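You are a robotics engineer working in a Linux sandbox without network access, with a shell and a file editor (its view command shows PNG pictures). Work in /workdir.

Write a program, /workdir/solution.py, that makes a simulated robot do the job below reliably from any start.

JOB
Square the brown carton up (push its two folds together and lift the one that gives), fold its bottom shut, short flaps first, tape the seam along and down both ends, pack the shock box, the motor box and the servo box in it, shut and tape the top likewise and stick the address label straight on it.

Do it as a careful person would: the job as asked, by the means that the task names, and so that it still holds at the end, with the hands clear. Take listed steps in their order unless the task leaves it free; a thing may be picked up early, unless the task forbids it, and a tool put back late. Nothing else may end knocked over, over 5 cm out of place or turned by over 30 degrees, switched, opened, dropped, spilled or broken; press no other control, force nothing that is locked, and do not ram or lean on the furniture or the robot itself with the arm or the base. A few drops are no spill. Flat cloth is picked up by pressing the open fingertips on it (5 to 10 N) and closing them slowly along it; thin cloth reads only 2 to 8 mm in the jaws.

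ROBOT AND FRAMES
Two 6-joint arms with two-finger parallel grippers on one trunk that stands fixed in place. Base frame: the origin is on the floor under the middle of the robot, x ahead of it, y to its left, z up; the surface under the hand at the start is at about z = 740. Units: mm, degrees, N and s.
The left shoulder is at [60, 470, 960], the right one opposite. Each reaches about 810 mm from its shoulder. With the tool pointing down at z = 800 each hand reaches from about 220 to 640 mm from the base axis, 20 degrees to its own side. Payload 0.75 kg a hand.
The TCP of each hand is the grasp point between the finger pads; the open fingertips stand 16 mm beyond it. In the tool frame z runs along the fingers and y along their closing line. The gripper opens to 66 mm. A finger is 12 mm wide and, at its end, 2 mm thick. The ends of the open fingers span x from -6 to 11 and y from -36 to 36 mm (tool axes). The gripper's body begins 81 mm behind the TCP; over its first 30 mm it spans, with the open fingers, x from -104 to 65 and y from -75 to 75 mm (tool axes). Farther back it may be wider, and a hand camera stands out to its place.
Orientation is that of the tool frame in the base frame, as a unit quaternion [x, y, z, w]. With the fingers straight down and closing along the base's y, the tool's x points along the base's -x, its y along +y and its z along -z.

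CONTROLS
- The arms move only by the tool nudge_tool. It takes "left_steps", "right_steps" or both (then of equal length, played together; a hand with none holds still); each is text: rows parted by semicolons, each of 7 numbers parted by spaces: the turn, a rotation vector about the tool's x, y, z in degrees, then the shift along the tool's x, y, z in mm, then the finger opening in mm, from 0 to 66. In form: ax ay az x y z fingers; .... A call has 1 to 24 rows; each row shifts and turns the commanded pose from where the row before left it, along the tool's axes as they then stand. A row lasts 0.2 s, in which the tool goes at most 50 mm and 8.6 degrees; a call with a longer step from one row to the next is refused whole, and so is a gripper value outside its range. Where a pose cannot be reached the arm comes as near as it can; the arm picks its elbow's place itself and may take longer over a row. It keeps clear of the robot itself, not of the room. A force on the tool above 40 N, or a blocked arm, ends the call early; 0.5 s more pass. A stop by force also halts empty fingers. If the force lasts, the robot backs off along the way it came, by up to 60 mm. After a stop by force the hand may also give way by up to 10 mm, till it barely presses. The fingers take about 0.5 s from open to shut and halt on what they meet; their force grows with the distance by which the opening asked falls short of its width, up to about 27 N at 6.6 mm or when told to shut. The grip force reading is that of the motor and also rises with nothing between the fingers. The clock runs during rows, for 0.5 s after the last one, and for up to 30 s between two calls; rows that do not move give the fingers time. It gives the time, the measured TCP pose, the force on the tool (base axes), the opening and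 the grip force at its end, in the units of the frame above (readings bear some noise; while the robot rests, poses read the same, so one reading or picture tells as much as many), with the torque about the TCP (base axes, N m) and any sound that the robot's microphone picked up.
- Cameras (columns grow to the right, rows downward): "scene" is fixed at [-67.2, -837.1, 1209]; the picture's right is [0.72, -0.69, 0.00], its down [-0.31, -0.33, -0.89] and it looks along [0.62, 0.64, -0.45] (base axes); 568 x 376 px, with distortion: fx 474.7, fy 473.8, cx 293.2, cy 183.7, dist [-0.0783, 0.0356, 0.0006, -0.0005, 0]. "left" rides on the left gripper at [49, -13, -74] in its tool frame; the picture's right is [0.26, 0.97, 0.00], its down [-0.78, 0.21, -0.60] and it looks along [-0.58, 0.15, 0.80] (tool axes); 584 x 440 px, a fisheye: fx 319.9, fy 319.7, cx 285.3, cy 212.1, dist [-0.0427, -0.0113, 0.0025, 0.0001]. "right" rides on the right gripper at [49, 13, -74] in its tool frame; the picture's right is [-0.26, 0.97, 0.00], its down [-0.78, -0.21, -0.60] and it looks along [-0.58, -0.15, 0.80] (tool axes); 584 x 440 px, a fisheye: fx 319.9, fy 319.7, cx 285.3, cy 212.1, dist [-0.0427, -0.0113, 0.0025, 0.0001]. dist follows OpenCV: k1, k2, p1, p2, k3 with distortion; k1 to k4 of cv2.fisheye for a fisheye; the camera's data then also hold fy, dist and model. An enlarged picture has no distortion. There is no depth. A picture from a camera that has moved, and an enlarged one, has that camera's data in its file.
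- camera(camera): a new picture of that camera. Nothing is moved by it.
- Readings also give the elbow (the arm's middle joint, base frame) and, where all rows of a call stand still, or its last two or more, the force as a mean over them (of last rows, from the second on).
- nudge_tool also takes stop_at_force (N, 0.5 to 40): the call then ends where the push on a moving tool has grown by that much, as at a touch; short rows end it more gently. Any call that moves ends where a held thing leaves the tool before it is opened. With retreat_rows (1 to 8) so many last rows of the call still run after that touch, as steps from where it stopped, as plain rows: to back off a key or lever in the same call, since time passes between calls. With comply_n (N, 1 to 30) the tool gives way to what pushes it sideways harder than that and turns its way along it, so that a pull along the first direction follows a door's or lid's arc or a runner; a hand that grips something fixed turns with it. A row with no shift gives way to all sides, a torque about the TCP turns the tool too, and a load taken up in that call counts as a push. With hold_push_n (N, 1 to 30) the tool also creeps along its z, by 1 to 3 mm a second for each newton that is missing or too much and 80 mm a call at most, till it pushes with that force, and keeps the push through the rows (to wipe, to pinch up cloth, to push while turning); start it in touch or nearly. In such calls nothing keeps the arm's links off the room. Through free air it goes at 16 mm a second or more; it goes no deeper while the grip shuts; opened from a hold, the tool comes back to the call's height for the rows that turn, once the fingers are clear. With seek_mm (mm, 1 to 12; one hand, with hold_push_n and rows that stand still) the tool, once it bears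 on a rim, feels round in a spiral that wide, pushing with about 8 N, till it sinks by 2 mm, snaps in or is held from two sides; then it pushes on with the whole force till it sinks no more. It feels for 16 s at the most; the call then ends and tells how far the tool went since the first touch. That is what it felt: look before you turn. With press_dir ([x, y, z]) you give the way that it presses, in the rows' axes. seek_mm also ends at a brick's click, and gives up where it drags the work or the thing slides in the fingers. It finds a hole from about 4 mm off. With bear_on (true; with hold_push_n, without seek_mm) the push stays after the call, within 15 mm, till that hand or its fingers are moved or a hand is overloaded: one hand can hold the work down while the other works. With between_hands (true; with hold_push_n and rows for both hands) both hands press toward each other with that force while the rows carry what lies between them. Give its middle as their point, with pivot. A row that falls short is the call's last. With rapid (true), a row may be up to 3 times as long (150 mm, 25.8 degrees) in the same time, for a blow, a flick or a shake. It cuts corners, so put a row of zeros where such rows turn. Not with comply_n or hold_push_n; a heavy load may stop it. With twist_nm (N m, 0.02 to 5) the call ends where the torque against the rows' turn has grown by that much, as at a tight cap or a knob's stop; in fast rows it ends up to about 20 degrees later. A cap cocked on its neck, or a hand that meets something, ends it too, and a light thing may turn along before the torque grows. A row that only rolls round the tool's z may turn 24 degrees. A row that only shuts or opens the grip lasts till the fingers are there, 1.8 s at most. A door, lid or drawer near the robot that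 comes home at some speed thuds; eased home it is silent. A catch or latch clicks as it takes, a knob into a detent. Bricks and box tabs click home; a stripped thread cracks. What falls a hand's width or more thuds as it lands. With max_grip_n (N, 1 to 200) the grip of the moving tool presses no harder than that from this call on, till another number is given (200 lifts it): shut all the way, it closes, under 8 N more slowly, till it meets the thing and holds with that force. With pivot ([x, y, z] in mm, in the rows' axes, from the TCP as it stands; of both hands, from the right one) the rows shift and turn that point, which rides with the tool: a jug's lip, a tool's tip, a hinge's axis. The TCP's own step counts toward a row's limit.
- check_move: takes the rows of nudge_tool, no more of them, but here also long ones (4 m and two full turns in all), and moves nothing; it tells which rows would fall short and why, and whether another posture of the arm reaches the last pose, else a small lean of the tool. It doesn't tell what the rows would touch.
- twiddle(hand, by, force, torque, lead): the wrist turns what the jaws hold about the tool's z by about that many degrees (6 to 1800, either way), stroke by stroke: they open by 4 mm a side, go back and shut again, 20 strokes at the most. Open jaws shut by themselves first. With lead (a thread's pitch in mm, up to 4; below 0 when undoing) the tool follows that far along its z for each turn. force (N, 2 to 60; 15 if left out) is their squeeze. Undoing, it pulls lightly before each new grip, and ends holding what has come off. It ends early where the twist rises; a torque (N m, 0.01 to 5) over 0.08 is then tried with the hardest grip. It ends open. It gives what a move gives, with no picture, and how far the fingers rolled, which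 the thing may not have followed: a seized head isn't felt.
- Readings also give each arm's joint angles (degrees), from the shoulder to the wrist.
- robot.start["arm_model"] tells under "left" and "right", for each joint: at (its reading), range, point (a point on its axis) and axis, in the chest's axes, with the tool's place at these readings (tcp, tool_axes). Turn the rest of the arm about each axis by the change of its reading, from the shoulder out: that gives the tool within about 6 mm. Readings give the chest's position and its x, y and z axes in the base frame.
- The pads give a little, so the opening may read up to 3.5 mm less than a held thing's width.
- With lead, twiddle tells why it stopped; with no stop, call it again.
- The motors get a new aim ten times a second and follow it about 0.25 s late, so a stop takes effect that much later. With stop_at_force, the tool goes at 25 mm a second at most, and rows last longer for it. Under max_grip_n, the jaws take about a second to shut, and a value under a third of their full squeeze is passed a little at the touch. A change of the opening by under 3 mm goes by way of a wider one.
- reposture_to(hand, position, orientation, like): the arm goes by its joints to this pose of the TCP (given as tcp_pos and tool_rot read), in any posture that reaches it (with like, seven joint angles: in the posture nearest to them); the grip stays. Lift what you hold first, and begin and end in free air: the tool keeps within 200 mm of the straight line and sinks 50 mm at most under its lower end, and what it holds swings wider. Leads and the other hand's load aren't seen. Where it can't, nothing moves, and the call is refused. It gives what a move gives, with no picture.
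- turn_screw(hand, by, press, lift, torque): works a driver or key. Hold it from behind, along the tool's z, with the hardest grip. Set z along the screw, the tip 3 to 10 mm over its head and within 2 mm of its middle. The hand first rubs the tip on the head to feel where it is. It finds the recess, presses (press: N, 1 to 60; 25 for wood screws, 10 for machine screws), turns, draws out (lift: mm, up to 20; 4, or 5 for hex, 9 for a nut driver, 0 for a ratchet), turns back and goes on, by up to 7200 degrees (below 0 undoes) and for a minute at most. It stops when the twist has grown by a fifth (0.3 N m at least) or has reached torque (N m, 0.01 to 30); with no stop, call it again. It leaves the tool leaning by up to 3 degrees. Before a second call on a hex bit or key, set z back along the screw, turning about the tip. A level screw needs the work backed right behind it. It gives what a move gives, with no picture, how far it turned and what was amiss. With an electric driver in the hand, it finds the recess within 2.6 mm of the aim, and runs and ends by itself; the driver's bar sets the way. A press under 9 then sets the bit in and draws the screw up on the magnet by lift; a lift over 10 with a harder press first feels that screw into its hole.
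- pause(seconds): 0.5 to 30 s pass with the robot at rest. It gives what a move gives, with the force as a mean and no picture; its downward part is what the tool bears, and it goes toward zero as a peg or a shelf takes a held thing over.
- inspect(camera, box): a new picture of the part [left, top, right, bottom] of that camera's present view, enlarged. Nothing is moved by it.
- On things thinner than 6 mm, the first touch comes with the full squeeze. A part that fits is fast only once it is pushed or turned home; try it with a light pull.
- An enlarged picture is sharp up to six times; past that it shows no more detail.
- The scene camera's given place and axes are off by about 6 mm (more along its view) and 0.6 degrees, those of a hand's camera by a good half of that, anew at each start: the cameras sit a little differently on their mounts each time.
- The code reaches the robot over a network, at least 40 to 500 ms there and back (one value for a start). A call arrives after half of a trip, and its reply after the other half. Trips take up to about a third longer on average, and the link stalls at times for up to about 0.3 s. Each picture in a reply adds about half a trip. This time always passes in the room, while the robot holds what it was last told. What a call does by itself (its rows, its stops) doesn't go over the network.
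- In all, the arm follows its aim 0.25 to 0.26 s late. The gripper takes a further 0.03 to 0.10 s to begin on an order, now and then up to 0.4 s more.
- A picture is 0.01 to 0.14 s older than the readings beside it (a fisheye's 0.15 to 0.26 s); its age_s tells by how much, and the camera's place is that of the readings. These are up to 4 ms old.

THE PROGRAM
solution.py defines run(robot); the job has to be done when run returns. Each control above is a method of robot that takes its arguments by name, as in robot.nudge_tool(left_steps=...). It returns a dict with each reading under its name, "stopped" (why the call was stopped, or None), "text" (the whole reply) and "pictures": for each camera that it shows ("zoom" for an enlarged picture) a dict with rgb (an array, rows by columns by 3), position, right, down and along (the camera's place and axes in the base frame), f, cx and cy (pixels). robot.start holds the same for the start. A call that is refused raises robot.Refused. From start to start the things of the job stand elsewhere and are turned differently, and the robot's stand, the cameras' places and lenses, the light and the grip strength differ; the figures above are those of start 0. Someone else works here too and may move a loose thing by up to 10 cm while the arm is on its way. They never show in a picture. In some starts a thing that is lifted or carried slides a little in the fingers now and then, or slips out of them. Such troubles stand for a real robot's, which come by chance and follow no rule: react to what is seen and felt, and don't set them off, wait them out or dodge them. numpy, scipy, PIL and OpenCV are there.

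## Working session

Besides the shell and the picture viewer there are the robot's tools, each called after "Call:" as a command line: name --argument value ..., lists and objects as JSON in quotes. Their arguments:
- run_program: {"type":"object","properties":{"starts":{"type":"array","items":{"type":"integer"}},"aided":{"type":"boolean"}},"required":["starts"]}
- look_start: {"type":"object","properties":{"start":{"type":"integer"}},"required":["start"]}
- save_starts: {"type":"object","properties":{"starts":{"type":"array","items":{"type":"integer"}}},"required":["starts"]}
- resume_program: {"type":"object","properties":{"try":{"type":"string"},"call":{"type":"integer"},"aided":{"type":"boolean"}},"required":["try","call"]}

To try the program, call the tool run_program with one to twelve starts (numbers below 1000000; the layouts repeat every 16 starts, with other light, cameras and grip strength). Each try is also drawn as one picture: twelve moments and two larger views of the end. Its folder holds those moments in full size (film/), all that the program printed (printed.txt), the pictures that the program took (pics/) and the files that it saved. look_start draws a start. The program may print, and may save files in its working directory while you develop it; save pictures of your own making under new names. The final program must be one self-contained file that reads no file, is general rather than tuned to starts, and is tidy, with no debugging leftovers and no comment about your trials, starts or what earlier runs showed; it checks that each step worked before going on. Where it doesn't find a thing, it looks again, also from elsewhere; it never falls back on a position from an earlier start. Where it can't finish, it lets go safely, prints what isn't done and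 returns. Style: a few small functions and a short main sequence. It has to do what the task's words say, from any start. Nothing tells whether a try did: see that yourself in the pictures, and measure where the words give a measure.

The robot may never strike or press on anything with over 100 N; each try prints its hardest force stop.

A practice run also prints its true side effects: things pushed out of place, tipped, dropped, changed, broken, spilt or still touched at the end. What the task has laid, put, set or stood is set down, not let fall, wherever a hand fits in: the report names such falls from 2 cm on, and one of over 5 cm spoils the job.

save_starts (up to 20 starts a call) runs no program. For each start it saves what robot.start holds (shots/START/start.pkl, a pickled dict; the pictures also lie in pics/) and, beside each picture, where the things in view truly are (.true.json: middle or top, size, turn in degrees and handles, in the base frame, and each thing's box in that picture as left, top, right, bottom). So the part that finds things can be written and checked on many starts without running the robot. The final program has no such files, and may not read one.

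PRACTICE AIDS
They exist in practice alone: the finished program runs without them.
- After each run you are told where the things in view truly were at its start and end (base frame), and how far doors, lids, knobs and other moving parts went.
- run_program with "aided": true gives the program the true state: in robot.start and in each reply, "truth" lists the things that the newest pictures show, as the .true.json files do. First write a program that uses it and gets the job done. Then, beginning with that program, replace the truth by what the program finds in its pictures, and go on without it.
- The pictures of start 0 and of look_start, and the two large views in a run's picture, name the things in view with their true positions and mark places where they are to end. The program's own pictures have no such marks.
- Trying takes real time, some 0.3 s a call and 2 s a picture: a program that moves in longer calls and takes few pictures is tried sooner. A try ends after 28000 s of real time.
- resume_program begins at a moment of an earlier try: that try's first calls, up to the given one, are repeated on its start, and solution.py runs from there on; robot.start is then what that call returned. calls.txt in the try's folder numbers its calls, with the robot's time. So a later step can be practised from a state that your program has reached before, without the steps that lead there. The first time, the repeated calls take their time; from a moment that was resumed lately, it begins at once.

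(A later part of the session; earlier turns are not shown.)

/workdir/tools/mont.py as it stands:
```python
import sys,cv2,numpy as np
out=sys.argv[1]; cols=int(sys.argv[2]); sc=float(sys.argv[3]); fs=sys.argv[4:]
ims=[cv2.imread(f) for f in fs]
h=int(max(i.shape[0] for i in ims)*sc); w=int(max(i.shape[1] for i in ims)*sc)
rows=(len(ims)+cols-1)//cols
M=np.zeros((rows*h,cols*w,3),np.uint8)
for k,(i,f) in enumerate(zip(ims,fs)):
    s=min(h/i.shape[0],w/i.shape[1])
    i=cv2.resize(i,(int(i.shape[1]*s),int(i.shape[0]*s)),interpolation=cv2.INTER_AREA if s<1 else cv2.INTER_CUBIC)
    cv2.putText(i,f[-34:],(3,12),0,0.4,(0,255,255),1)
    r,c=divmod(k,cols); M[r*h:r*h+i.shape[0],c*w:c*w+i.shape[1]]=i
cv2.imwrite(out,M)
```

Call:
run_program --starts '[0,8]' --aided true

```text
start 0: the program ran to its end; ended at 3 s after 10 calls; force stops 0; side effects: none; picture: runs/003_start0/film.png
truly, at the start (base frame, mm): brown carton middle [462.0, -292.0, 742.0], turned -91.0 degrees; shock box middle [380.0, 93.0, 758.0], turned -168.0 degrees; brown carton inside top [417.0, -292.0, 818.0], turned -91.0 degrees; motor box middle [304.0, 158.0, 767.0], turned -168.0 degrees; servo box middle [418.0, 183.0, 762.0], turned -168.0 degrees; address label middle [492.0, -67.0, 815.0], turned -84.0 degrees; spares board middle [361.0, 132.0, 743.0], turned -168.0 degrees; brown carton left bottom flap middle [377.0, -261.0, 748.0], turned to 0.0 degrees (shut 90.0, open 0.0); brown carton front bottom flap middle [373.0, -291.0, 742.0], turned to 0.0 degrees (shut 90.0, open 0.0); brown carton left wall middle [462.0, -262.0, 748.0], turned to 2.0 degrees (shut 90.0, open 0.0); brown carton back bottom flap middle [371.0, -441.0, 751.0], turned to 0.0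 degrees (shut 90.0, open 0.0); label feeder middle [518.0, -64.0, 777.0], turned -84.0 degrees; brown carton back wall middle [459.0, -442.0, 751.0], turned to 178.0 degrees (shut 90.0, open 0.0); brown carton right bottom flap middle [374.0, -471.0, 744.0], turned to -0.0 degrees (shut 90.0, open 0.0); brown carton left top flap middle [547.0, -264.0, 748.0], turned to 0.0 degrees (shut 90.0, open 0.0); brown carton right wall middle [459.0, -473.0, 744.0], turned to 2.0 degrees (shut 90.0, open 0.0)
truly, at the end (base frame, mm): brown carton middle [462.0, -292.0, 742.0], turned -91.0 degrees; shock box middle [380.0, 93.0, 758.0], turned -168.0 degrees; brown carton inside top [417.0, -292.0, 818.0], turned -91.0 degrees; motor box middle [304.0, 158.0, 767.0], turned -168.0 degrees; servo box middle [418.0, 183.0, 762.0], turned -168.0 degrees; address label middle [492.0, -67.0, 815.0], turned -84.0 degrees; spares board middle [361.0, 132.0, 743.0], turned -168.0 degrees; brown carton left bottom flap middle [377.0, -261.0, 748.0], turned to 0.0 degrees (shut 90.0, open 0.0); brown carton front bottom flap middle [373.0, -291.0, 742.0], turned to 0.0 degrees (shut 90.0, open 0.0); brown carton left wall middle [462.0, -262.0, 748.0], turned to 2.0 degrees (shut 90.0, open 0.0); brown carton back bottom flap middle [371.0, -441.0, 751.0], turned to 0.0 degrees (shut 90.0, open 0.0); label feeder middle [518.0, -64.0, 777.0], turned -84.0 degrees; brown carton back wall middle [459.0, -442.0, 751.0], turned to 178.0 degrees (shut 90.0, open 0.0); brown carton right bottom flap middle [374.0, -471.0, 744.0], turned to -0.0 degrees (shut 90.0, open 0.0); brown carton left top flap middle [547.0, -264.0, 748.0], turned to 0.0 degrees (shut 90.0, open 0.0); brown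 carton right wall middle [459.0, -473.0, 744.0], turned to 2.0 degrees (shut 90.0, open 0.0)
truly, parts that move: brown carton left bottom flap turns from 90 (shut) to 0 (open) degrees: 0 at the start, 0 to 0 on the way, 0 at the end; brown carton front bottom flap turns from 90 (shut) to 0 (open) degrees: 0 at the start, 0 to 0 on the way, 0 at the end; brown carton left wall turns from 90 (shut) to 0 (open) degrees: 2 at the start, 2 to 2 on the way, 2 at the end; brown carton back bottom flap turns from 90 (shut) to 0 (open) degrees: 0 at the start, 0 to 0 on the way, 0 at the end; brown carton back wall turns from 90 (shut) to 0 (open) degrees: 178 at the start, 178 to 178 on the way, 178 at the end; brown carton right bottom flap turns from 90 (shut) to 0 (open) degrees: -0 at the start, -0 to -0 on the way, -0 at the end; brown carton left top flap turns from 90 (shut) to 0 (open) degrees: 0 at the start, 0 to 0 on the way, 0 at the end; brown carton right wall turns from 90 (shut) to 0 (open) degrees: 2 at the start, 2 to 2 on the way, 2 at the end
n carton inside', 'top': [417.0, -292.0, 818.0], 'size': [198.0, 138.0], 'yaw': -91.0}
{'name': 'motor box', 'centre': [304.0, 158.0, 767.0], 'size': [76.0, 42.0, 42.0], 'yaw': -168.0, 'tilt': 0, 'foot_top_z': [746.0, 788.0]}
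{'name': 'servo box', 'centre': [418.0, 183.0, 762.0], 'size': [62.0, 46.0, 32.0], 'yaw': -168.0, 'tilt': 0, 'foot_top_z': [746.0, 778.0]}
{'name': 'address label', 'centre': [492.0, -67.0, 815.0], 'size': [76.0, 114.0, 0.0], 'yaw': -84.0, 'tilt': 0, 'foot_top_z': [814.0, 816.0]}
{'name': 'spares board', 'centre': [361.0, 132.0, 743.0], 'size': [220.0, 150.0, 6.0], 'yaw': -168.0, 'tilt': 0, 'foot_top_z': [740.0, 746.0]}
{'name': 'brown carton left bottom flap', 'centre': [377.0, -261.0, 748.0], 'handles': [[347.0, -285.0, 749.0]], 'moves': 'turns', 'axis': [-0.01, -1.0, 0.03], 'pivot': [415.0, -262.0, 748.0], 'now': 0.0, 'shut_open': [90.0, 0.0]}
{'name': 'brown carton front bottom flap', 'centre': [373.0, -291.0, 742.0], 'handles': [[343.0, -257.0, 742.0]], 'moves': 'turns', 'axis': [0.01, 1.0, 0.0], 'pivot': [411.0, -292.0, 742.0], 'now': 0.0, 'shut_open': [90.0, 0.0]}
{'name': 'brown carton left wall', 'centre': [462.0, -262.0, 748.0], 'moves': 'turns', 'axis': [-1.0, 0.01, 0.0], 'pivot': [461.0, -337.0, 749.0], 'now': 2.0, 'shut_open': [90.0, 0.0]}
{'name': 'brown carton back bottom flap', 'centre': [371.0, -441.0, 751.0], 'handles': [[340.0, -475.0, 751.0]], 'moves': 'turns', 'axis': [-0.01, -1.0, 0.0], 'pivot': [409.0, -442.0, 751.0], 'now': 0.0, 'shut_open': [90.0, 0.0]}
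{'name': 'label feeder', 'centre': [518.0, -64.0, 777.0], 'size': [120.0, 118.0, 75.0], 'yaw': -84.0, 'tilt': 0, 'foot_top_z': [740.0, 815.0]}
{'name': 'brown carton back wall', 'centre': [459.0, -442.0, 751.0], 'moves': 'turns', 'axis': [-1.0, 0.01, 0.0], 'pivot': [458.0, -547.0, 749.0], 'now': 178.0, 'shut_open': [90.0, 0.0]}
{'name': 'brown carton right bottom flap', 'centre': [374.0, -471.0, 744.0], 'handles': [[345.0, -447.0, 744.0]], 'moves': 'turns', 'axis': [0.01, 1.0, -0.03], 'pivot': [412.0, -472.0, 744.0], 'now': -0.0, 'shut_open': [90.0, 0.0]}
{'name': 'brown carton left top flap', 'centre': [547.0, -264.0, 748.0], 'handles': [[577.0, -264.0, 748.0]], 'moves': 'turns', 'axis': [0.01, 1.0, -0.03], 'pivot': [509.0, -263.0, 748.0], 'now': 0.0, 'shut_open': [90.0, 0.0]}
{'name': 'brown carton right wall', 'centre': [459.0, -473.0, 744.0], 'moves': 'turns', 'axis': [-1.0, 0.01, 0.0], 'pivot': [460.0, -397.0, 743.0], 'now': 2.0, 'shut_open': [90.0, 0.0]}

start 8: the program ran to its end; ended at 1 s after 5 calls; force stops 0; side effects: none; picture: runs/003_start8/film.png
truly, at the start (base frame, mm): shock box middle [344.0, 198.0, 758.0], turned 66.0 degrees; brown carton inside top [468.0, -175.0, 818.0], turned -85.0 degrees; motor box middle [441.0, 221.0, 767.0], turned 66.0 degrees; servo box middle [394.0, 115.0, 762.0], turned 66.0 degrees; address label middle [569.0, 78.0, 815.0], turned -99.0 degrees; brown carton left bottom flap middle [426.0, -149.0, 748.0], turned to 0.0 degrees (shut 90.0, open 0.0); brown carton front bottom flap middle [424.0, -179.0, 742.0], turned to 0.0 degrees (shut 90.0, open 0.0); brown carton left wall middle [510.0, -142.0, 748.0], turned to 2.0 degrees (shut 90.0, open 0.0); brown carton back bottom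 flap middle [437.0, -329.0, 751.0], turned to 0.0 degrees (shut 90.0, open 0.0); spares board middle [386.0, 190.0, 743.0], turned 66.0 degrees; brown carton left top flap middle [595.0, -135.0, 748.0], turned to 0.0 degrees (shut 90.0, open 0.0); brown carton back wall middle [525.0, -321.0, 751.0], turned to 178.0 degrees (shut 90.0, open 0.0); brown carton front top flap middle [601.0, -164.0, 742.0], turned to 0.0 degrees (shut 90.0, open 0.0); label feeder middle [595.0, 74.0, 777.0], turned -99.0 degrees; brown carton back top flap middle [614.0, -314.0, 751.0], turned to 0.0 degrees (shut 90.0, open 0.0)
truly, at the end (base frame, mm): brown carton middle [513.0, -172.0, 742.0], turned -85.0 degrees; shock box middle [344.0, 198.0, 758.0], turned 66.0 degrees; brown carton inside top [468.0, -175.0, 818.0], turned -85.0 degrees; motor box middle [441.0, 221.0, 767.0], turned 66.0 degrees; servo box middle [394.0, 115.0, 762.0], turned 66.0 degrees; address label middle [569.0, 78.0, 815.0], turned -99.0 degrees; brown carton left bottom flap middle [426.0, -149.0, 748.0], turned to 0.0 degrees (shut 90.0, open 0.0); brown carton front bottom flap middle [424.0, -179.0, 742.0], turned to 0.0 degrees (shut 90.0, open 0.0); brown carton left wall middle [510.0, -142.0, 748.0], turned to 2.0 degrees (shut 90.0, open 0.0); brown carton back bottom flap middle [437.0, -329.0, 751.0], turned to 0.0 degrees (shut 90.0, open 0.0); spares board middle [386.0, 190.0, 743.0], turned 66.0 degrees; brown carton left top flap middle [595.0, -135.0, 748.0], turned to 0.0 degrees (shut 90.0, open 0.0); brown carton back wall middle [525.0, -321.0, 751.0], turned to 178.0 degrees (shut 90.0, open 0.0); brown carton front top flap middle [601.0, -164.0, 742.0], turned to 0.0 degrees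 (shut 90.0, open 0.0); label feeder middle [595.0, 74.0, 777.0], turned -99.0 degrees; brown carton back top flap middle [614.0, -314.0, 751.0], turned to 0.0 degrees (shut 90.0, open 0.0)
truly, parts that move: brown carton left bottom flap turns from 90 (shut) to 0 (open) degrees: 0 at the start, 0 to 0 on the way, 0 at the end; brown carton front bottom flap turns from 90 (shut) to 0 (open) degrees: 0 at the start, 0 to 0 on the way, 0 at the end; brown carton left wall turns from 90 (shut) to 0 (open) degrees: 2 at the start, 2 to 2 on the way, 2 at the end; brown carton back bottom flap turns from 90 (shut) to 0 (open) degrees: 0 at the start, 0 to 0 on the way, 0 at the end; brown carton left top flap turns from 90 (shut) to 0 (open) degrees: 0 at the start, 0 to 0 on the way, 0 at the end; brown carton back wall turns from 90 (shut) to 0 (open) degrees: 178 at the start, 178 to 178 on the way, 178 at the end; brown carton front top flap turns from 90 (shut) to 0 (open) degrees: 0 at the start, 0 to 0 on the way, 0 at the end; brown carton back top flap turns from 90 (shut) to 0 (open) degrees: 0 at the start, 0 to 0 on the way, 0 at the end
.0, -175.0, 818.0], 'size': [198.0, 138.0], 'yaw': -85.0}
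{'name': 'motor box', 'centre': [441.0, 221.0, 767.0], 'size': [76.0, 42.0, 42.0], 'yaw': 66.0, 'tilt': 0, 'foot_top_z': [746.0, 788.0]}
{'name': 'servo box', 'centre': [394.0, 115.0, 762.0], 'size': [62.0, 46.0, 32.0], 'yaw': 66.0, 'tilt': 0, 'foot_top_z': [746.0, 778.0]}
{'name': 'address label', 'centre': [569.0, 78.0, 815.0], 'size': [76.0, 114.0, 0.0], 'yaw': -99.0, 'tilt': 0, 'foot_top_z': [814.0, 816.0]}
{'name': 'brown carton left bottom flap', 'centre': [426.0, -149.0, 748.0], 'handles': [[398.0, -175.0, 749.0]], 'moves': 'turns', 'axis': [0.08, -1.0, 0.03], 'pivot': [464.0, -146.0, 748.0], 'now': 0.0, 'shut_open': [90.0, 0.0]}
{'name': 'brown carton front bottom flap', 'centre': [424.0, -179.0, 742.0], 'handles': [[392.0, -148.0, 742.0]], 'moves': 'turns', 'axis': [-0.08, 1.0, 0.0], 'pivot': [462.0, -176.0, 742.0], 'now': 0.0, 'shut_open': [90.0, 0.0]}
{'name': 'brown carton left wall', 'centre': [510.0, -142.0, 748.0], 'moves': 'turns', 'axis': [-1.0, -0.08, 0.0], 'pivot': [517.0, -216.0, 749.0], 'now': 2.0, 'shut_open': [90.0, 0.0]}
{'name': 'brown carton back bottom flap', 'centre': [437.0, -329.0, 751.0], 'handles': [[410.0, -365.0, 751.0]], 'moves': 'turns', 'axis': [0.08, -1.0, 0.0], 'pivot': [475.0, -325.0, 751.0], 'now': 0.0, 'shut_open': [90.0, 0.0]}
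{'name': 'spares board', 'centre': [386.0, 190.0, 743.0], 'size': [220.0, 150.0, 6.0], 'yaw': 66.0, 'tilt': 0, 'foot_top_z': [740.0, 746.0]}
{'name': 'brown carton left top flap', 'centre': [595.0, -135.0, 748.0], 'handles': [[625.0, -132.0, 748.0]], 'moves': 'turns', 'axis': [-0.08, 1.0, -0.03], 'pivot': [557.0, -138.0, 748.0], 'now': 0.0, 'shut_open': [90.0, 0.0]}
{'name': 'brown carton back wall', 'centre': [525.0, -321.0, 751.0], 'moves': 'turns', 'axis': [-1.0, -0.08, 0.0], 'pivot': [534.0, -426.0, 749.0], 'now': 178.0, 'shut_open': [90.0, 0.0]}
{'name': 'brown carton front top flap', 'centre': [601.0, -164.0, 742.0], 'handles': [[631.0, -162.0, 742.0]], 'moves': 'turns', 'axis': [0.08, -1.0, 0.0], 'pivot': [563.0, -168.0, 742.0], 'now': 0.0, 'shut_open': [90.0, 0.0]}
{'name': 'label feeder', 'centre': [595.0, 74.0, 777.0], 'size': [120.0, 118.0, 75.0], 'yaw': -99.0, 'tilt': 0, 'foot_top_z': [740.0, 815.0]}
{'name': 'brown carton back top flap', 'centre': [614.0, -314.0, 751.0], 'handles': [[643.0, -311.0, 751.0]], 'moves': 'turns', 'axis': [-0.08, 1.0, 0.0], 'pivot': [576.0, -317.0, 751.0], 'now': 0.0, 'shut_open': [90.0, 0.0]}
```

```bash
cd /workdir; ls -R runs/003_start0 | head -80; cat runs/003_start0/calls.txt; python3 -c "
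import cv2,glob
for f in sorted(glob.glob('runs/003_start*/pics/*.png')): print(f,cv2.imread(f).shape)"
```

```text
runs/003_start0:
calls.txt
film
film.png
pics
printed.txt
solution.py

runs/003_start0/film:
00_0s.png
01_0s.png
02_0s.png
03_0s.png
04_0s.png
05_0s.png
06_3s.png
07_3s.png
08_3s.png
09_3s.png
10_3s.png
11_3s.png

runs/003_start0/pics:
000_left.json
000_left.png
000_right.json
000_right.png
000_scene.json
000_scene.png
001_zoom.json
001_zoom.png
002_zoom.json
002_zoom.png
003_zoom.json
003_zoom.png
004_zoom.json
004_zoom.png
005_zoom.json
005_zoom.png
006_zoom.json
006_zoom.png
007_zoom.json
007_zoom.png
008_zoom.json
008_zoom.png
009_zoom.json
009_zoom.png
010_zoom.json
010_zoom.png
1 0.1 s inspect
2 0.4 s inspect
3 0.7 s inspect
4 0.9 s inspect
5 1.2 s inspect
6 1.5 s inspect
7 1.8 s inspect
8 2.0 s inspect
9 2.3 s inspect
10 2.6 s inspect
runs/003_start0/pics/000_left.png (440, 584, 3)
runs/003_start0/pics/000_right.png (440, 584, 3)
runs/003_start0/pics/000_scene.png (376, 568, 3)
runs/003_start0/pics/001_zoom.png (377, 568, 3)
runs/003_start0/pics/002_zoom.png (377, 568, 3)
runs/003_start0/pics/003_zoom.png (377, 568, 3)
runs/003_start0/pics/004_zoom.png (377, 568, 3)
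runs/003_start0/pics/005_zoom.png (377, 568, 3)
runs/003_start0/pics/006_zoom.png (377, 568, 3)
runs/003_start0/pics/007_zoom.png (377, 568, 3)
runs/003_start0/pics/008_zoom.png (377, 568, 3)
runs/003_start0/pics/009_zoom.png (584, 584, 3)
runs/003_start0/pics/010_zoom.png (584, 584, 3)
runs/003_start8/pics/000_left.png (440, 584, 3)
runs/003_start8/pics/000_right.png (440, 584, 3)
runs/003_start8/pics/000_scene.png (376, 568, 3)
runs/003_start8/pics/001_zoom.png (377, 568, 3)
runs/003_start8/pics/002_zoom.png (377, 568, 3)
runs/003_start8/pics/003_zoom.png (377, 568, 3)
runs/003_start8/pics/004_zoom.png (377, 568, 3)
runs/003_start8/pics/005_zoom.png (377, 568, 3)
```

View /workdir/runs/003_start0/film.png

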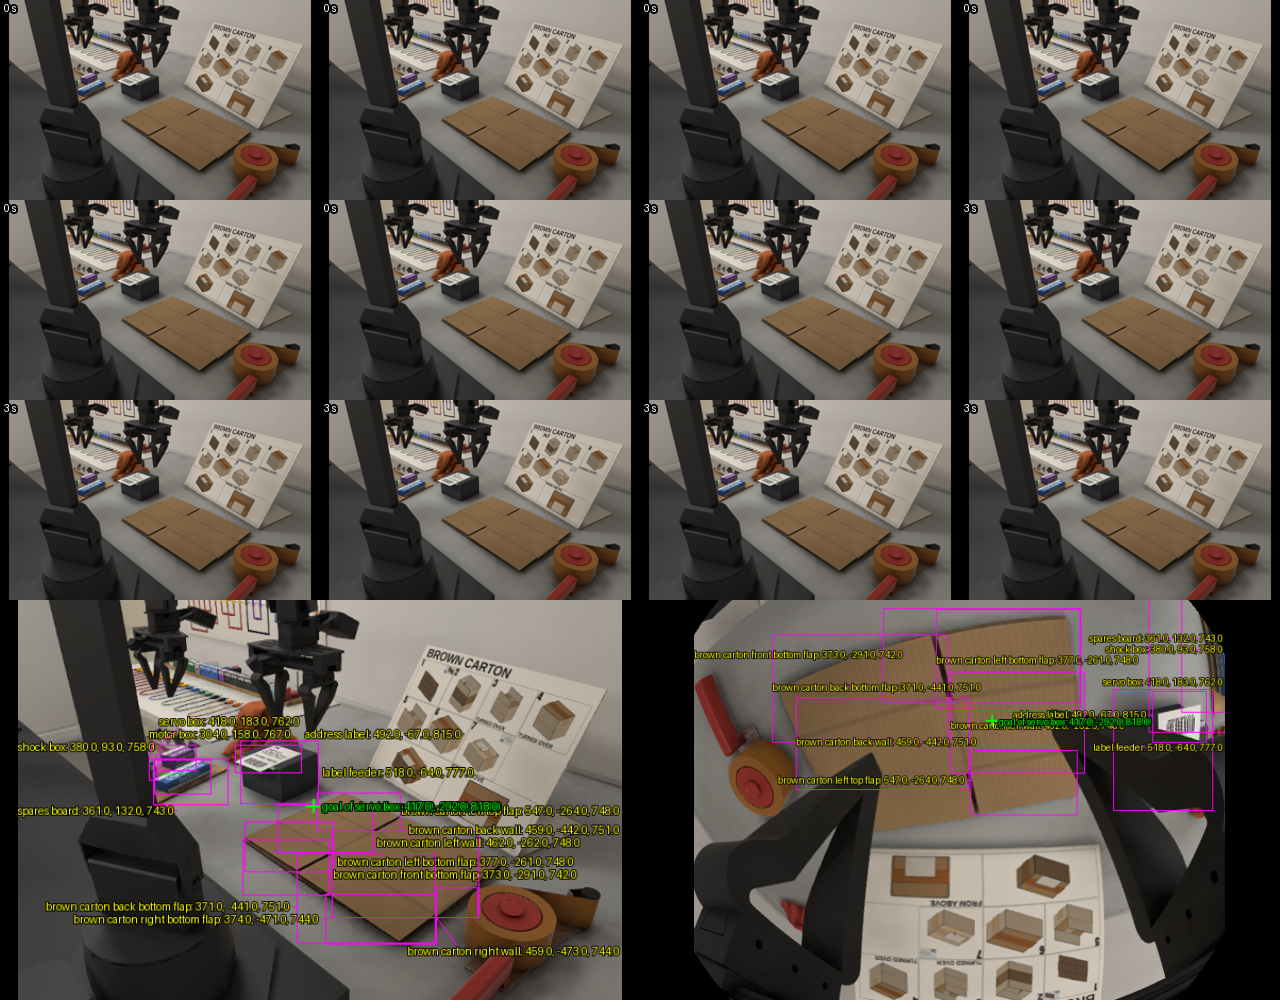

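```bash
cd /workdir; python3 tools/mont.py tmp/m.jpg 3 1.1 runs/003_start0/pics/00[1-8]_zoom.png runs/003_start8/pics/00[1-4]_zoom.png
```

```text
(no output)
```

View /workdir/tmp/m.jpg

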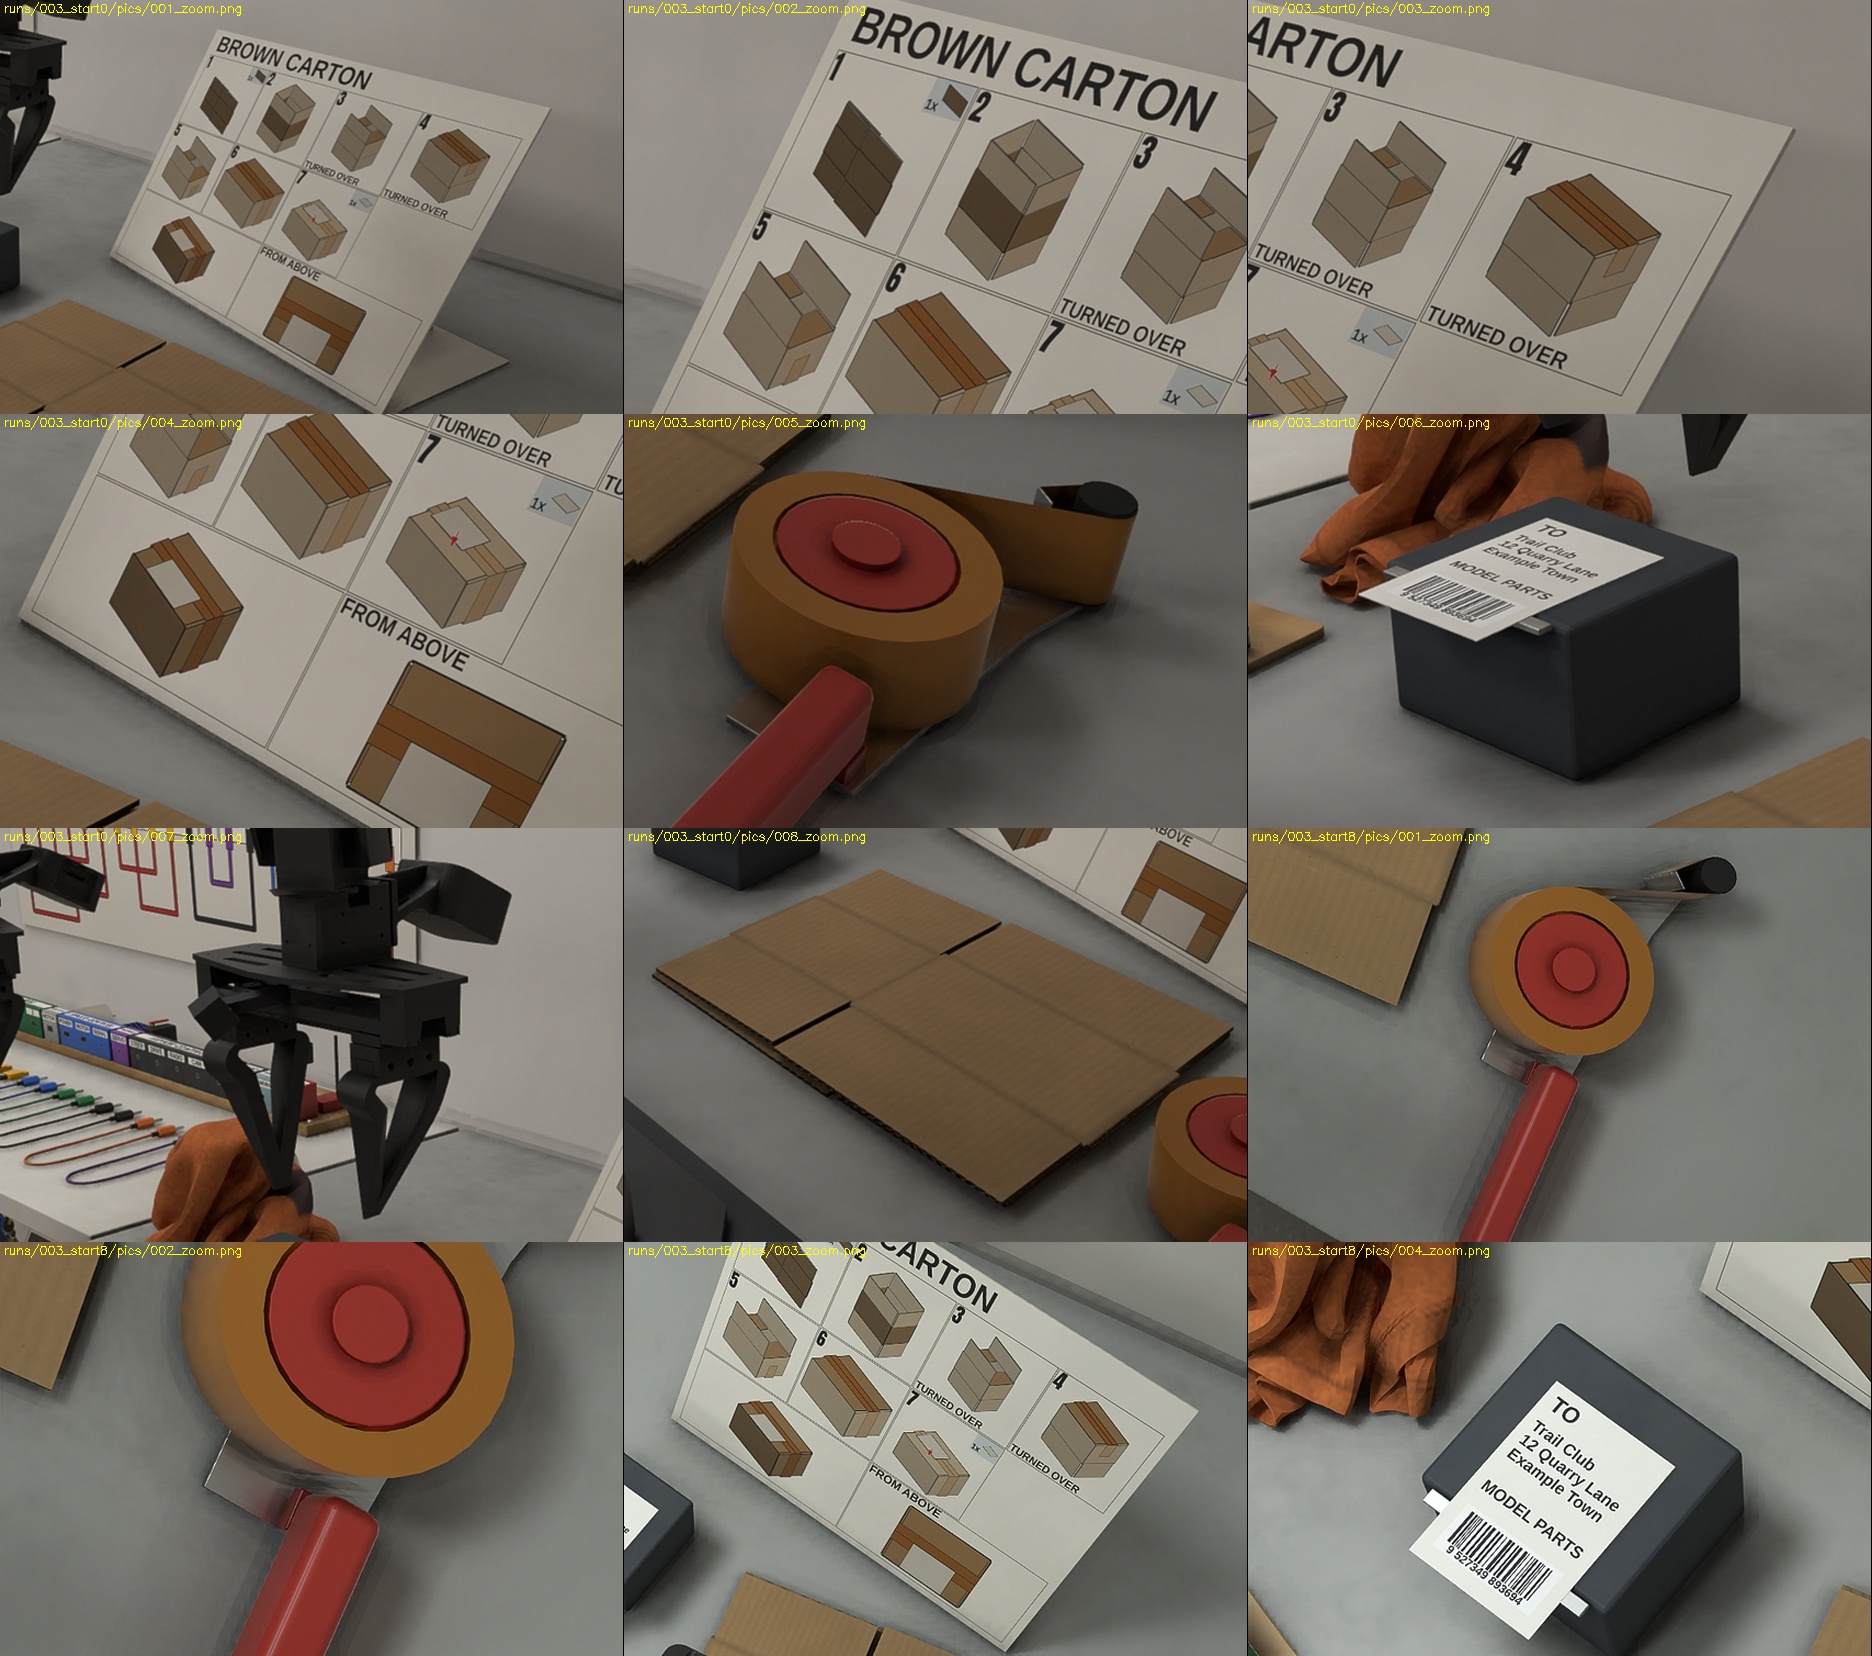

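```bash
cd /workdir; cat > solution.py <<'E'
import json,time
def show(r):
    print({k:v for k,v in r.items() if k in('clock','right_tcp_pos','right_tool_rot','right_force','right_joint angles','stopped','right_grip_width')},list(r.get('pictures',{})),len(r.get('truth',[])))
def run(robot):
    t=time.time()
    r=robot.nudge_tool(right_steps="0 0 0 0 0 0 66"); print(r['text'],r.keys()); show(r)
    for i in range(3):
        r=robot.nudge_tool(right_steps="0 0 0 0 0 0 66"); show(r)
    for i in range(3):
        r=robot.nudge_tool(right_steps="0 0 0 -50 0 0 66;0 0 0 -50 0 0 66"); show(r)
        r=robot.nudge_tool(right_steps="0 0 0 50 0 0 66;0 0 0 50 0 0 66"); show(r)
    for i in range(10):
        r=robot.nudge_tool(right_steps="0 0 0 0 0 2 66"); show(r)
    for i in range(10):
        r=robot.nudge_tool(right_steps="0 0 0 0 0 -2 66"); show(r)
    print(time.time()-t)
    r=robot.check_move(right_steps="0 0 0 -500 0 0 66;0 90 0 0 0 0 66"); print(r)
    print(time.time()-t)
    for i in range(4): r=robot.pause(seconds=30)
    print(time.time()-t)
E
```

```text
(no output)
```

Call:
run_program --starts '[0]' --aided true

```text
start 0: the program ran to its end; ended at 151 s after 35 calls; force stops 0; side effects: none; picture: runs/004_start0/film.png
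truly, at the start (base frame, mm): brown carton middle [462.0, -292.0, 742.0], turned -91.0 degrees; shock box middle [380.0, 93.0, 758.0], turned -168.0 degrees; brown carton inside top [417.0, -292.0, 818.0], turned -91.0 degrees; motor box middle [304.0, 158.0, 767.0], turned -168.0 degrees; servo box middle [418.0, 183.0, 762.0], turned -168.0 degrees; address label middle [492.0, -67.0, 815.0], turned -84.0 degrees; spares board middle [361.0, 132.0, 743.0], turned -168.0 degrees; brown carton left bottom flap middle [377.0, -261.0, 748.0], turned to 0.0 degrees (shut 90.0, open 0.0); brown carton front bottom flap middle [373.0, -291.0, 742.0], turned to 0.0 degrees (shut 90.0, open 0.0); brown carton left wall middle [462.0, -262.0, 748.0], turned to 2.0 degrees (shut 90.0, open 0.0); brown carton back bottom flap middle [371.0, -441.0, 751.0], turned to 0.0 degrees (shut 90.0, open 0.0); label feeder middle [518.0, -64.0, 777.0], turned -84.0 degrees; brown carton back wall middle [459.0, -442.0, 751.0], turned to 178.0 degrees (shut 90.0, open 0.0); brown carton right bottom flap middle [374.0, -471.0, 744.0], turned to -0.0 degrees (shut 90.0, open 0.0); brown carton left top flap middle [547.0, -264.0, 748.0], turned to 0.0 degrees (shut 90.0, open 0.0); brown carton right wall middle [459.0, -473.0, 744.0], turned to 2.0 degrees (shut 90.0, open 0.0)
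truly, at the end (base frame, mm): brown carton middle [462.0, -292.0, 742.0], turned -91.0 degrees; shock box middle [380.0, 93.0, 758.0], turned -168.0 degrees; brown carton inside top [417.0, -292.0, 818.0], turned -91.0 degrees; motor box middle [304.0, 158.0, 767.0], turned -168.0 degrees; servo box middle [418.0, 183.0, 762.0], turned -168.0 degrees; address label middle [492.0, -67.0, 815.0], turned -84.0 degrees; spares board middle [361.0, 132.0, 743.0], turned -168.0 degrees; brown carton left bottom flap middle [377.0, -261.0, 748.0], turned to 0.0 degrees (shut 90.0, open 0.0); brown carton front bottom flap middle [373.0, -291.0, 742.0], turned to 0.0 degrees (shut 90.0, open 0.0); brown carton left wall middle [462.0, -262.0, 748.0], turned to 2.0 degrees (shut 90.0, open 0.0); brown carton back bottom flap middle [371.0, -441.0, 751.0], turned to 0.0 degrees (shut 90.0, open 0.0); label feeder middle [518.0, -64.0, 777.0], turned -84.0 degrees; brown carton back wall middle [459.0, -442.0, 751.0], turned to 178.0 degrees (shut 90.0, open 0.0); brown carton right bottom flap middle [374.0, -471.0, 744.0], turned to -0.0 degrees (shut 90.0, open 0.0); brown carton left top flap middle [547.0, -264.0, 748.0], turned to 0.0 degrees (shut 90.0, open 0.0); brown carton right wall middle [459.0, -473.0, 744.0], turned to 2.0 degrees (shut 90.0, open 0.0)
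truly, parts that move: brown carton left bottom flap turns from 90 (shut) to 0 (open) degrees: 0 at the start, 0 to 0 on the way, 0 at the end; brown carton front bottom flap turns from 90 (shut) to 0 (open) degrees: 0 at the start, 0 to 0 on the way, 0 at the end; brown carton left wall turns from 90 (shut) to 0 (open) degrees: 2 at the start, 2 to 2 on the way, 2 at the end; brown carton back bottom flap turns from 90 (shut) to 0 (open) degrees: 0 at the start, 0 to 0 on the way, 0 at the end; brown carton back wall turns from 90 (shut) to 0 (open) degrees: 178 at the start, 178 to 178 on the way, 178 at the end; brown carton right bottom flap turns from 90 (shut) to 0 (open) degrees: -0 at the start, -0 to -0 on the way, -0 at the end; brown carton left top flap turns from 90 (shut) to 0 (open) degrees: 0 at the start, 0 to 0 on the way, 0 at the end; brown carton right wall turns from 90 (shut) to 0 (open) degrees: 2 at the start, 2 to 2 on the way, 2 at the end
.0], 'yaw': -91.0}, {'name': 'motor box', 'centre': [304.0, 158.0, 767.0], 'size': [76.0, 42.0, 42.0], 'yaw': -168.0, 'tilt': 0, 'foot_top_z': [746.0, 788.0]}, {'name': 'servo box', 'centre': [418.0, 183.0, 762.0], 'size': [62.0, 46.0, 32.0], 'yaw': -168.0, 'tilt': 0, 'foot_top_z': [746.0, 778.0]}, {'name': 'address label', 'centre': [492.0, -67.0, 815.0], 'size': [76.0, 114.0, 0.0], 'yaw': -84.0, 'tilt': 0, 'foot_top_z': [814.0, 816.0]}, {'name': 'spares board', 'centre': [361.0, 132.0, 743.0], 'size': [220.0, 150.0, 6.0], 'yaw': -168.0, 'tilt': 0, 'foot_top_z': [740.0, 746.0]}, {'name': 'brown carton left bottom flap', 'centre': [377.0, -261.0, 748.0], 'handles': [[347.0, -285.0, 749.0]], 'moves': 'turns', 'axis': [-0.01, -1.0, 0.03], 'pivot': [415.0, -262.0, 748.0], 'now': 0.0, 'shut_open': [90.0, 0.0]},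 {'name': 'brown carton front bottom flap', 'centre': [373.0, -291.0, 742.0], 'handles': [[343.0, -257.0, 742.0]], 'moves': 'turns', 'axis': [0.01, 1.0, 0.0], 'pivot': [411.0, -292.0, 742.0], 'now': 0.0, 'shut_open': [90.0, 0.0]}, {'name': 'brown carton left wall', 'centre': [462.0, -262.0, 748.0], 'moves': 'turns', 'axis': [-1.0, 0.01, 0.0], 'pivot': [461.0, -337.0, 749.0], 'now': 2.0, 'shut_open': [90.0, 0.0]}, {'name': 'brown carton back bottom flap', 'centre': [371.0, -441.0, 751.0], 'handles': [[340.0, -475.0, 751.0]], 'moves': 'turns', 'axis': [-0.01, -1.0, 0.0], 'pivot': [409.0, -442.0, 751.0], 'now': 0.0, 'shut_open': [90.0, 0.0]}, {'name': 'brown carton back wall', 'centre': [459.0, -442.0, 751.0], 'moves': 'turns', 'axis': [-1.0, 0.01, 0.0], 'pivot': [458.0, -547.0, 749.0], 'now': 178.0, 'shut_open': [90.0, 0.0]}, {'name': 'label feeder', 'centre': [518.0, -64.0, 777.0], 'size': [120.0, 118.0, 75.0], 'yaw': -84.0, 'tilt': 0, 'foot_top_z': [740.0, 815.0]}, {'name': 'brown carton right bottom flap', 'centre': [374.0, -471.0, 744.0], 'handles': [[345.0, -447.0, 744.0]], 'moves': 'turns', 'axis': [0.01, 1.0, -0.03], 'pivot': [412.0, -472.0, 744.0], 'now': -0.0, 'shut_open': [90.0, 0.0]}, {'name': 'brown carton left top flap', 'centre': [547.0, -264.0, 748.0], 'handles': [[577.0, -264.0, 748.0]], 'moves': 'turns', 'axis': [0.01, 1.0, -0.03], 'pivot': [509.0, -263.0, 748.0], 'now': 0.0, 'shut_open': [90.0, 0.0]}, {'name': 'brown carton right wall', 'centre': [459.0, -473.0, 744.0], 'moves': 'turns', 'axis': [-1.0, 0.01, 0.0], 'pivot': [460.0, -397.0, 743.0], 'now': 2.0, 'shut_open': [90.0, 0.0]}], 'pictures': {}}
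21.744409561157227
88.50951504707336
```

```bash
cd /workdir; head -c 9000 runs/004_start0/printed.txt
```

```text
clock: 0.8
left_tcp_pos: [347.3, 52.3, 970.5]
left_tool_rot: [0.003, 1.0, 0.005, -0.006]
left_force: [3.0, -4.0, 2.3]
left_mean force: [2.25, -3.84, 1.75]
left_torque: [0.19, 0.06, 0.0]
left_grip_width: 66.0
left_grasp_force: 0.1
left_joint angles: [55.4, 32.2, 0.0, 60.1, 0.3, 88.6, 55.0]
left_elbow: [178.6, 292.2, 1183.4]
right_tcp_pos: [362.6, -311.2, 987.3]
right_tool_rot: [-0.001, 1.0, -0.003, -0.006]
right_force: [0.5, 0.7, 0.8]
right_mean force: [0.79, 0.09, 0.48]
right_torque: [-0.02, 0.15, -0.01]
right_grip_width: 66.1
right_grasp_force: 0.0
right_joint angles: [27.7, -1.1, 0.0, 105.4, 0.0, 76.5, 27.6]
right_elbow: [106.1, -444.6, 1260.0]
right joints allow a turn about the tool's z of: [140.0, -200.0]
chest position: [0.1, 0.2, 959.8]
chest axes: [[1.0, 0.0, 0.0], [0.0, 1.0, 0.0], [0.0, 0.0, 1.0]] dict_keys(['stopped', 'text', 'clock', 'left_tcp_pos', 'left_tool_rot', 'left_force', 'left_mean force', 'left_torque', 'left_grip_width', 'left_grasp_force', 'left_joint angles', 'left_elbow', 'right_tcp_pos', 'right_tool_rot', 'right_force', 'right_mean force', 'right_torque', 'right_grip_width', 'right_grasp_force', 'right_joint angles', 'right_elbow', "right joints allow a turn about the tool's z of", 'chest position', 'chest axes', 'truth', 'pictures'])
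{'stopped': None, 'clock': 0.8, 'right_tcp_pos': [362.6, -311.2, 987.3], 'right_tool_rot': [-0.001, 1.0, -0.003, -0.006], 'right_force': [0.5, 0.7, 0.8], 'right_grip_width': 66.1, 'right_joint angles': [27.7, -1.1, 0.0, 105.4, 0.0, 76.5, 27.6]} [] 16
{'stopped': None, 'clock': 1.7, 'right_tcp_pos': [362.6, -311.2, 987.3], 'right_tool_rot': [-0.001, 1.0, -0.003, -0.006], 'right_force': [0.7, 0.0, 1.2], 'right_grip_width': 66.1, 'right_joint angles': [27.7, -1.1, 0.0, 105.4, 0.0, 76.5, 27.6]} [] 16
{'stopped': None, 'clock': 2.6, 'right_tcp_pos': [362.6, -311.3, 987.3], 'right_tool_rot': [-0.001, 1.0, -0.003, -0.005], 'right_force': [0.2, 0.6, 0.5], 'right_grip_width': 66.1, 'right_joint angles': [27.7, -1.1, 0.0, 105.4, 0.0, 76.5, 27.6]} [] 16
{'stopped': None, 'clock': 3.5, 'right_tcp_pos': [362.6, -311.3, 987.2], 'right_tool_rot': [-0.001, 1.0, -0.003, -0.005], 'right_force': [-0.1, 0.5, -0.8], 'right_grip_width': 66.1, 'right_joint angles': [27.7, -1.1, 0.0, 105.4, 0.0, 76.5, 27.6]} [] 16
{'stopped': None, 'clock': 4.6, 'right_tcp_pos': [460.6, -313.2, 985.5], 'right_tool_rot': [0.001, 1.0, -0.003, -0.005], 'right_force': [-4.3, -2.0, -1.2], 'right_grip_width': 66.1, 'right_joint angles': [21.4, 15.3, 0.0, 84.0, 0.0, 81.4, 21.4]} [] 16
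{'stopped': None, 'clock': 5.7, 'right_tcp_pos': [365.5, -311.4, 984.1], 'right_tool_rot': [-0.002, 1.0, -0.006, -0.011], 'right_force': [4.2, 2.0, 0.1], 'right_grip_width': 66.1, 'right_joint angles': [27.5, -0.1, 0.0, 104.9, -0.1, 76.6, 27.2]} [] 16
{'stopped': None, 'clock': 6.8, 'right_tcp_pos': [458.8, -312.6, 985.2], 'right_tool_rot': [0.0, 1.0, -0.003, -0.007], 'right_force': [-4.7, -1.2, -1.1], 'right_grip_width': 66.1, 'right_joint angles': [21.5, 15.2, 0.0, 84.2, 0.0, 81.5, 21.5]} [] 16
{'stopped': None, 'clock': 7.8, 'right_tcp_pos': [365.5, -312.3, 984.1], 'right_tool_rot': [-0.002, 1.0, -0.005, -0.011], 'right_force': [3.7, 3.0, 0.4], 'right_grip_width': 66.1, 'right_joint angles': [27.3, -0.2, 0.0, 105.0, 0.0, 76.6, 27.1]} [] 16
{'stopped': None, 'clock': 8.9, 'right_tcp_pos': [460.0, -313.1, 984.3], 'right_tool_rot': [0.0, 1.0, -0.003, -0.007], 'right_force': [-4.6, -2.4, -1.7], 'right_grip_width': 66.1, 'right_joint angles': [21.4, 15.3, 0.0, 84.1, 0.0, 81.5, 21.4]} [] 16
{'stopped': None, 'clock': 10.0, 'right_tcp_pos': [365.4, -311.1, 984.8], 'right_tool_rot': [-0.002, 1.0, -0.005, -0.011], 'right_force': [3.9, 2.7, 1.1], 'right_grip_width': 66.1, 'right_joint angles': [27.5, -0.2, 0.0, 104.8, 0.0, 76.8, 27.3]} [] 16
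{'stopped': None, 'clock': 10.9, 'right_tcp_pos': [363.8, -311.9, 982.9], 'right_tool_rot': [-0.001, 1.0, -0.006, -0.011], 'right_force': [5.2, 3.1, 0.0], 'right_grip_width': 66.1, 'right_joint angles': [27.5, -0.3, 0.0, 105.3, 0.0, 76.5, 27.4]} [] 16
{'stopped': None, 'clock': 11.8, 'right_tcp_pos': [364.3, -311.5, 982.4], 'right_tool_rot': [0.0, 1.0, -0.005, -0.009], 'right_force': [4.3, 2.4, 0.8], 'right_grip_width': 66.1, 'right_joint angles': [27.5, -0.4, 0.0, 105.5, 0.0, 76.1, 27.5]} [] 16
{'stopped': None, 'clock': 12.7, 'right_tcp_pos': [363.8, -311.9, 980.6], 'right_tool_rot': [0.0, 1.0, -0.005, -0.009], 'right_force': [4.3, 1.5, -0.2], 'right_grip_width': 66.1, 'right_joint angles': [27.5, -0.4, 0.0, 105.9, 0.0, 75.7, 27.5]} [] 16
{'stopped': None, 'clock': 13.6, 'right_tcp_pos': [364.1, -311.3, 979.5], 'right_tool_rot': [0.0, 1.0, -0.004, -0.008], 'right_force': [3.1, 1.7, 1.0], 'right_grip_width': 66.1, 'right_joint angles': [27.5, -0.4, 0.0, 106.1, 0.0, 75.3, 27.5]} [] 16
{'stopped': None, 'clock': 14.5, 'right_tcp_pos': [364.2, -311.7, 978.0], 'right_tool_rot': [0.0, 1.0, -0.004, -0.007], 'right_force': [3.5, 0.7, 1.8], 'right_grip_width': 66.1, 'right_joint angles': [27.5, -0.4, 0.0, 106.4, 0.0, 74.9, 27.5]} [] 16
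{'stopped': None, 'clock': 15.4, 'right_tcp_pos': [364.2, -311.5, 976.6], 'right_tool_rot': [0.0, 1.0, -0.004, -0.006], 'right_force': [2.4, 1.4, 1.3], 'right_grip_width': 66.1, 'right_joint angles': [27.5, -0.4, 0.0, 106.6, 0.0, 74.6, 27.5]} [] 16
{'stopped': None, 'clock': 16.3, 'right_tcp_pos': [364.0, -311.7, 975.5], 'right_tool_rot': [0.0, 1.0, -0.003, -0.005], 'right_force': [2.4, 1.0, 1.5], 'right_grip_width': 66.1, 'right_joint angles': [27.5, -0.4, 0.0, 106.9, 0.0, 74.2, 27.5]} [] 16
{'stopped': None, 'clock': 17.2, 'right_tcp_pos': [363.4, -311.7, 973.7], 'right_tool_rot': [0.0, 1.0, -0.003, -0.004], 'right_force': [1.9, 1.3, 2.1], 'right_grip_width': 66.1, 'right_joint angles': [27.5, -0.4, 0.0, 107.2, 0.0, 73.8, 27.5]} [] 16
{'stopped': None, 'clock': 18.1, 'right_tcp_pos': [363.7, -311.9, 972.1], 'right_tool_rot': [0.0, 1.0, -0.002, -0.003], 'right_force': [2.0, 1.1, 1.9], 'right_grip_width': 66.1, 'right_joint angles': [27.5, -0.4, 0.0, 107.6, 0.0, 73.4, 27.5]} [] 16
{'stopped': None, 'clock': 18.9, 'right_tcp_pos': [363.6, -311.6, 970.7], 'right_tool_rot': [0.0, 1.0, -0.002, -0.003], 'right_force': [0.4, 0.9, 1.8], 'right_grip_width': 66.1, 'right_joint angles': [27.5, -0.4, 0.0, 107.8, 0.0, 73.0, 27.5]} [] 16
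{'stopped': None, 'clock': 19.8, 'right_tcp_pos': [363.3, -311.7, 970.4], 'right_tool_rot': [0.0, 1.0, -0.002, -0.003], 'right_force': [0.7, -0.4, 0.0], 'right_grip_width': 66.1, 'right_joint angles': [27.5, -0.4, 0.0, 107.9, 0.0, 73.0, 27.5]} [] 16
{'stopped': None, 'clock': 20.7, 'right_tcp_pos': [361.8, -312.2, 970.4], 'right_tool_rot': [0.0, 1.0, -0.003, -0.006], 'right_force': [-1.6, -0.3, -1.9], 'right_grip_width': 66.1, 'right_joint angles': [27.6, -0.4, 0.0, 107.9, 0.0, 73.4, 27.5]} [] 16
{'stopped': None, 'clock': 21.6, 'right_tcp_pos': [360.7, -312.8, 971.2], 'right_tool_rot': [0.0, 1.0, -0.005, -0.01], 'right_force': [-1.6, -1.4, -2.9], 'right_grip_width': 66.1, 'right_joint angles': [27.6, -0.4, 0.0, 107.8, 0.0, 73.9, 27.5]} [] 16
{'stopped': None, 'clock': 22.5, 'right_tcp_pos': [360.8, -313.0, 972.5], 'right_tool_rot': [0.0, 1.0, -0.005, -0.011], 'right_force': [-1.5, -0.3, -1.7], 'right_grip_width': 66.1, 'right_joint angles': [27.6, -0.4, 0.0, 107.5, 0.0, 74.3, 27.5]} [] 16
{'stopped': None, 'clock': 23.4, 'right_tcp_pos': [361.0, -312.9, 973.3], 'right_tool_rot': [0.0, 1.0, -0.006, -0.011], 'right_force': [-1.1, 0.0, -2.7], 'right_grip_width': 66.1, 'right_joint angles': [27.6, -0.4, 0.0, 107.3, 0.0, 74.6, 27.5]} [] 16
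{'stopped': None, 'clock': 24.3, 'right_tcp_pos': [361.0, -312.5, 974.7], 'right_tool_rot': [0.0, 1.0, -0.006, -0.011], 'right_force': [-1.3, -1.3, -2.4], 'right_grip_width': 66.1, 'right_joint angles': [27.6, -0.4, 0.0, 107.0, 0.0, 74.9, 27.5]} [] 16
{'stopped': None, 'clock': 25.2, 'right_tcp_pos': [361.3, -312.6, 976.7], 'right_tool_rot': [0.0, 1.0, -0.006, -0.012], 'right_force': [-0.5, -1.1, -3.0], 'right_grip_width': 66.1, 'right_joint angles': [27.6, -0.4, 0.0, 106.7, 0.0, 75.3, 27.5]} [] 16
{'stopped': None, 'clock': 26.1, 'right_tcp_pos': [361.5, -312.2, 978.5], 'right_tool_rot': [0.0, 1.0, -0.006, -0.012], 'right_force': [-1.0, -1.2, -3.0], 'right_grip_width': 66.1, 'right_joint angles': [27.6, -0.4, 0.0, 106.3, 0.0, 75.7, 27.5]} [] 16
{'stopped': None, 'clock': 27.0, 'right_tcp_pos': [361.2, -312.2, 979.9], 'right_tool_rot': [0.0, 1.0, -0.007, -0.013], 'right_force': [0.1, -0.7, -3.8], 'right_grip_width': 66.1, 'right_joint angles': [27.6, -0.4, 0.0, 106.1, 0.0, 76.1, 27.5]} [] 16
{'stopped': None, 'clock': 27.9, 'right_tcp_pos': [361.9, -312.0, 981.7], 'right_tool_rot': [0.0, 1.0, -0.007, -0.013], 'right_force': [-0.1, 0.3, -3.2], 'right_grip_width': 66.1, 'right_joint angles': [27.6, -0.4, 0.0, 105.7, 0.0, 76.5, 27.5]} [] 16
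21.448227405548096
{'stopped': None, 'text': 'right hand would fall short: row 1, 2 (row 1: the arm is stretched; short by 267.0 mm and 0.0 degrees; no clear posture reaches the last pose from here)
```

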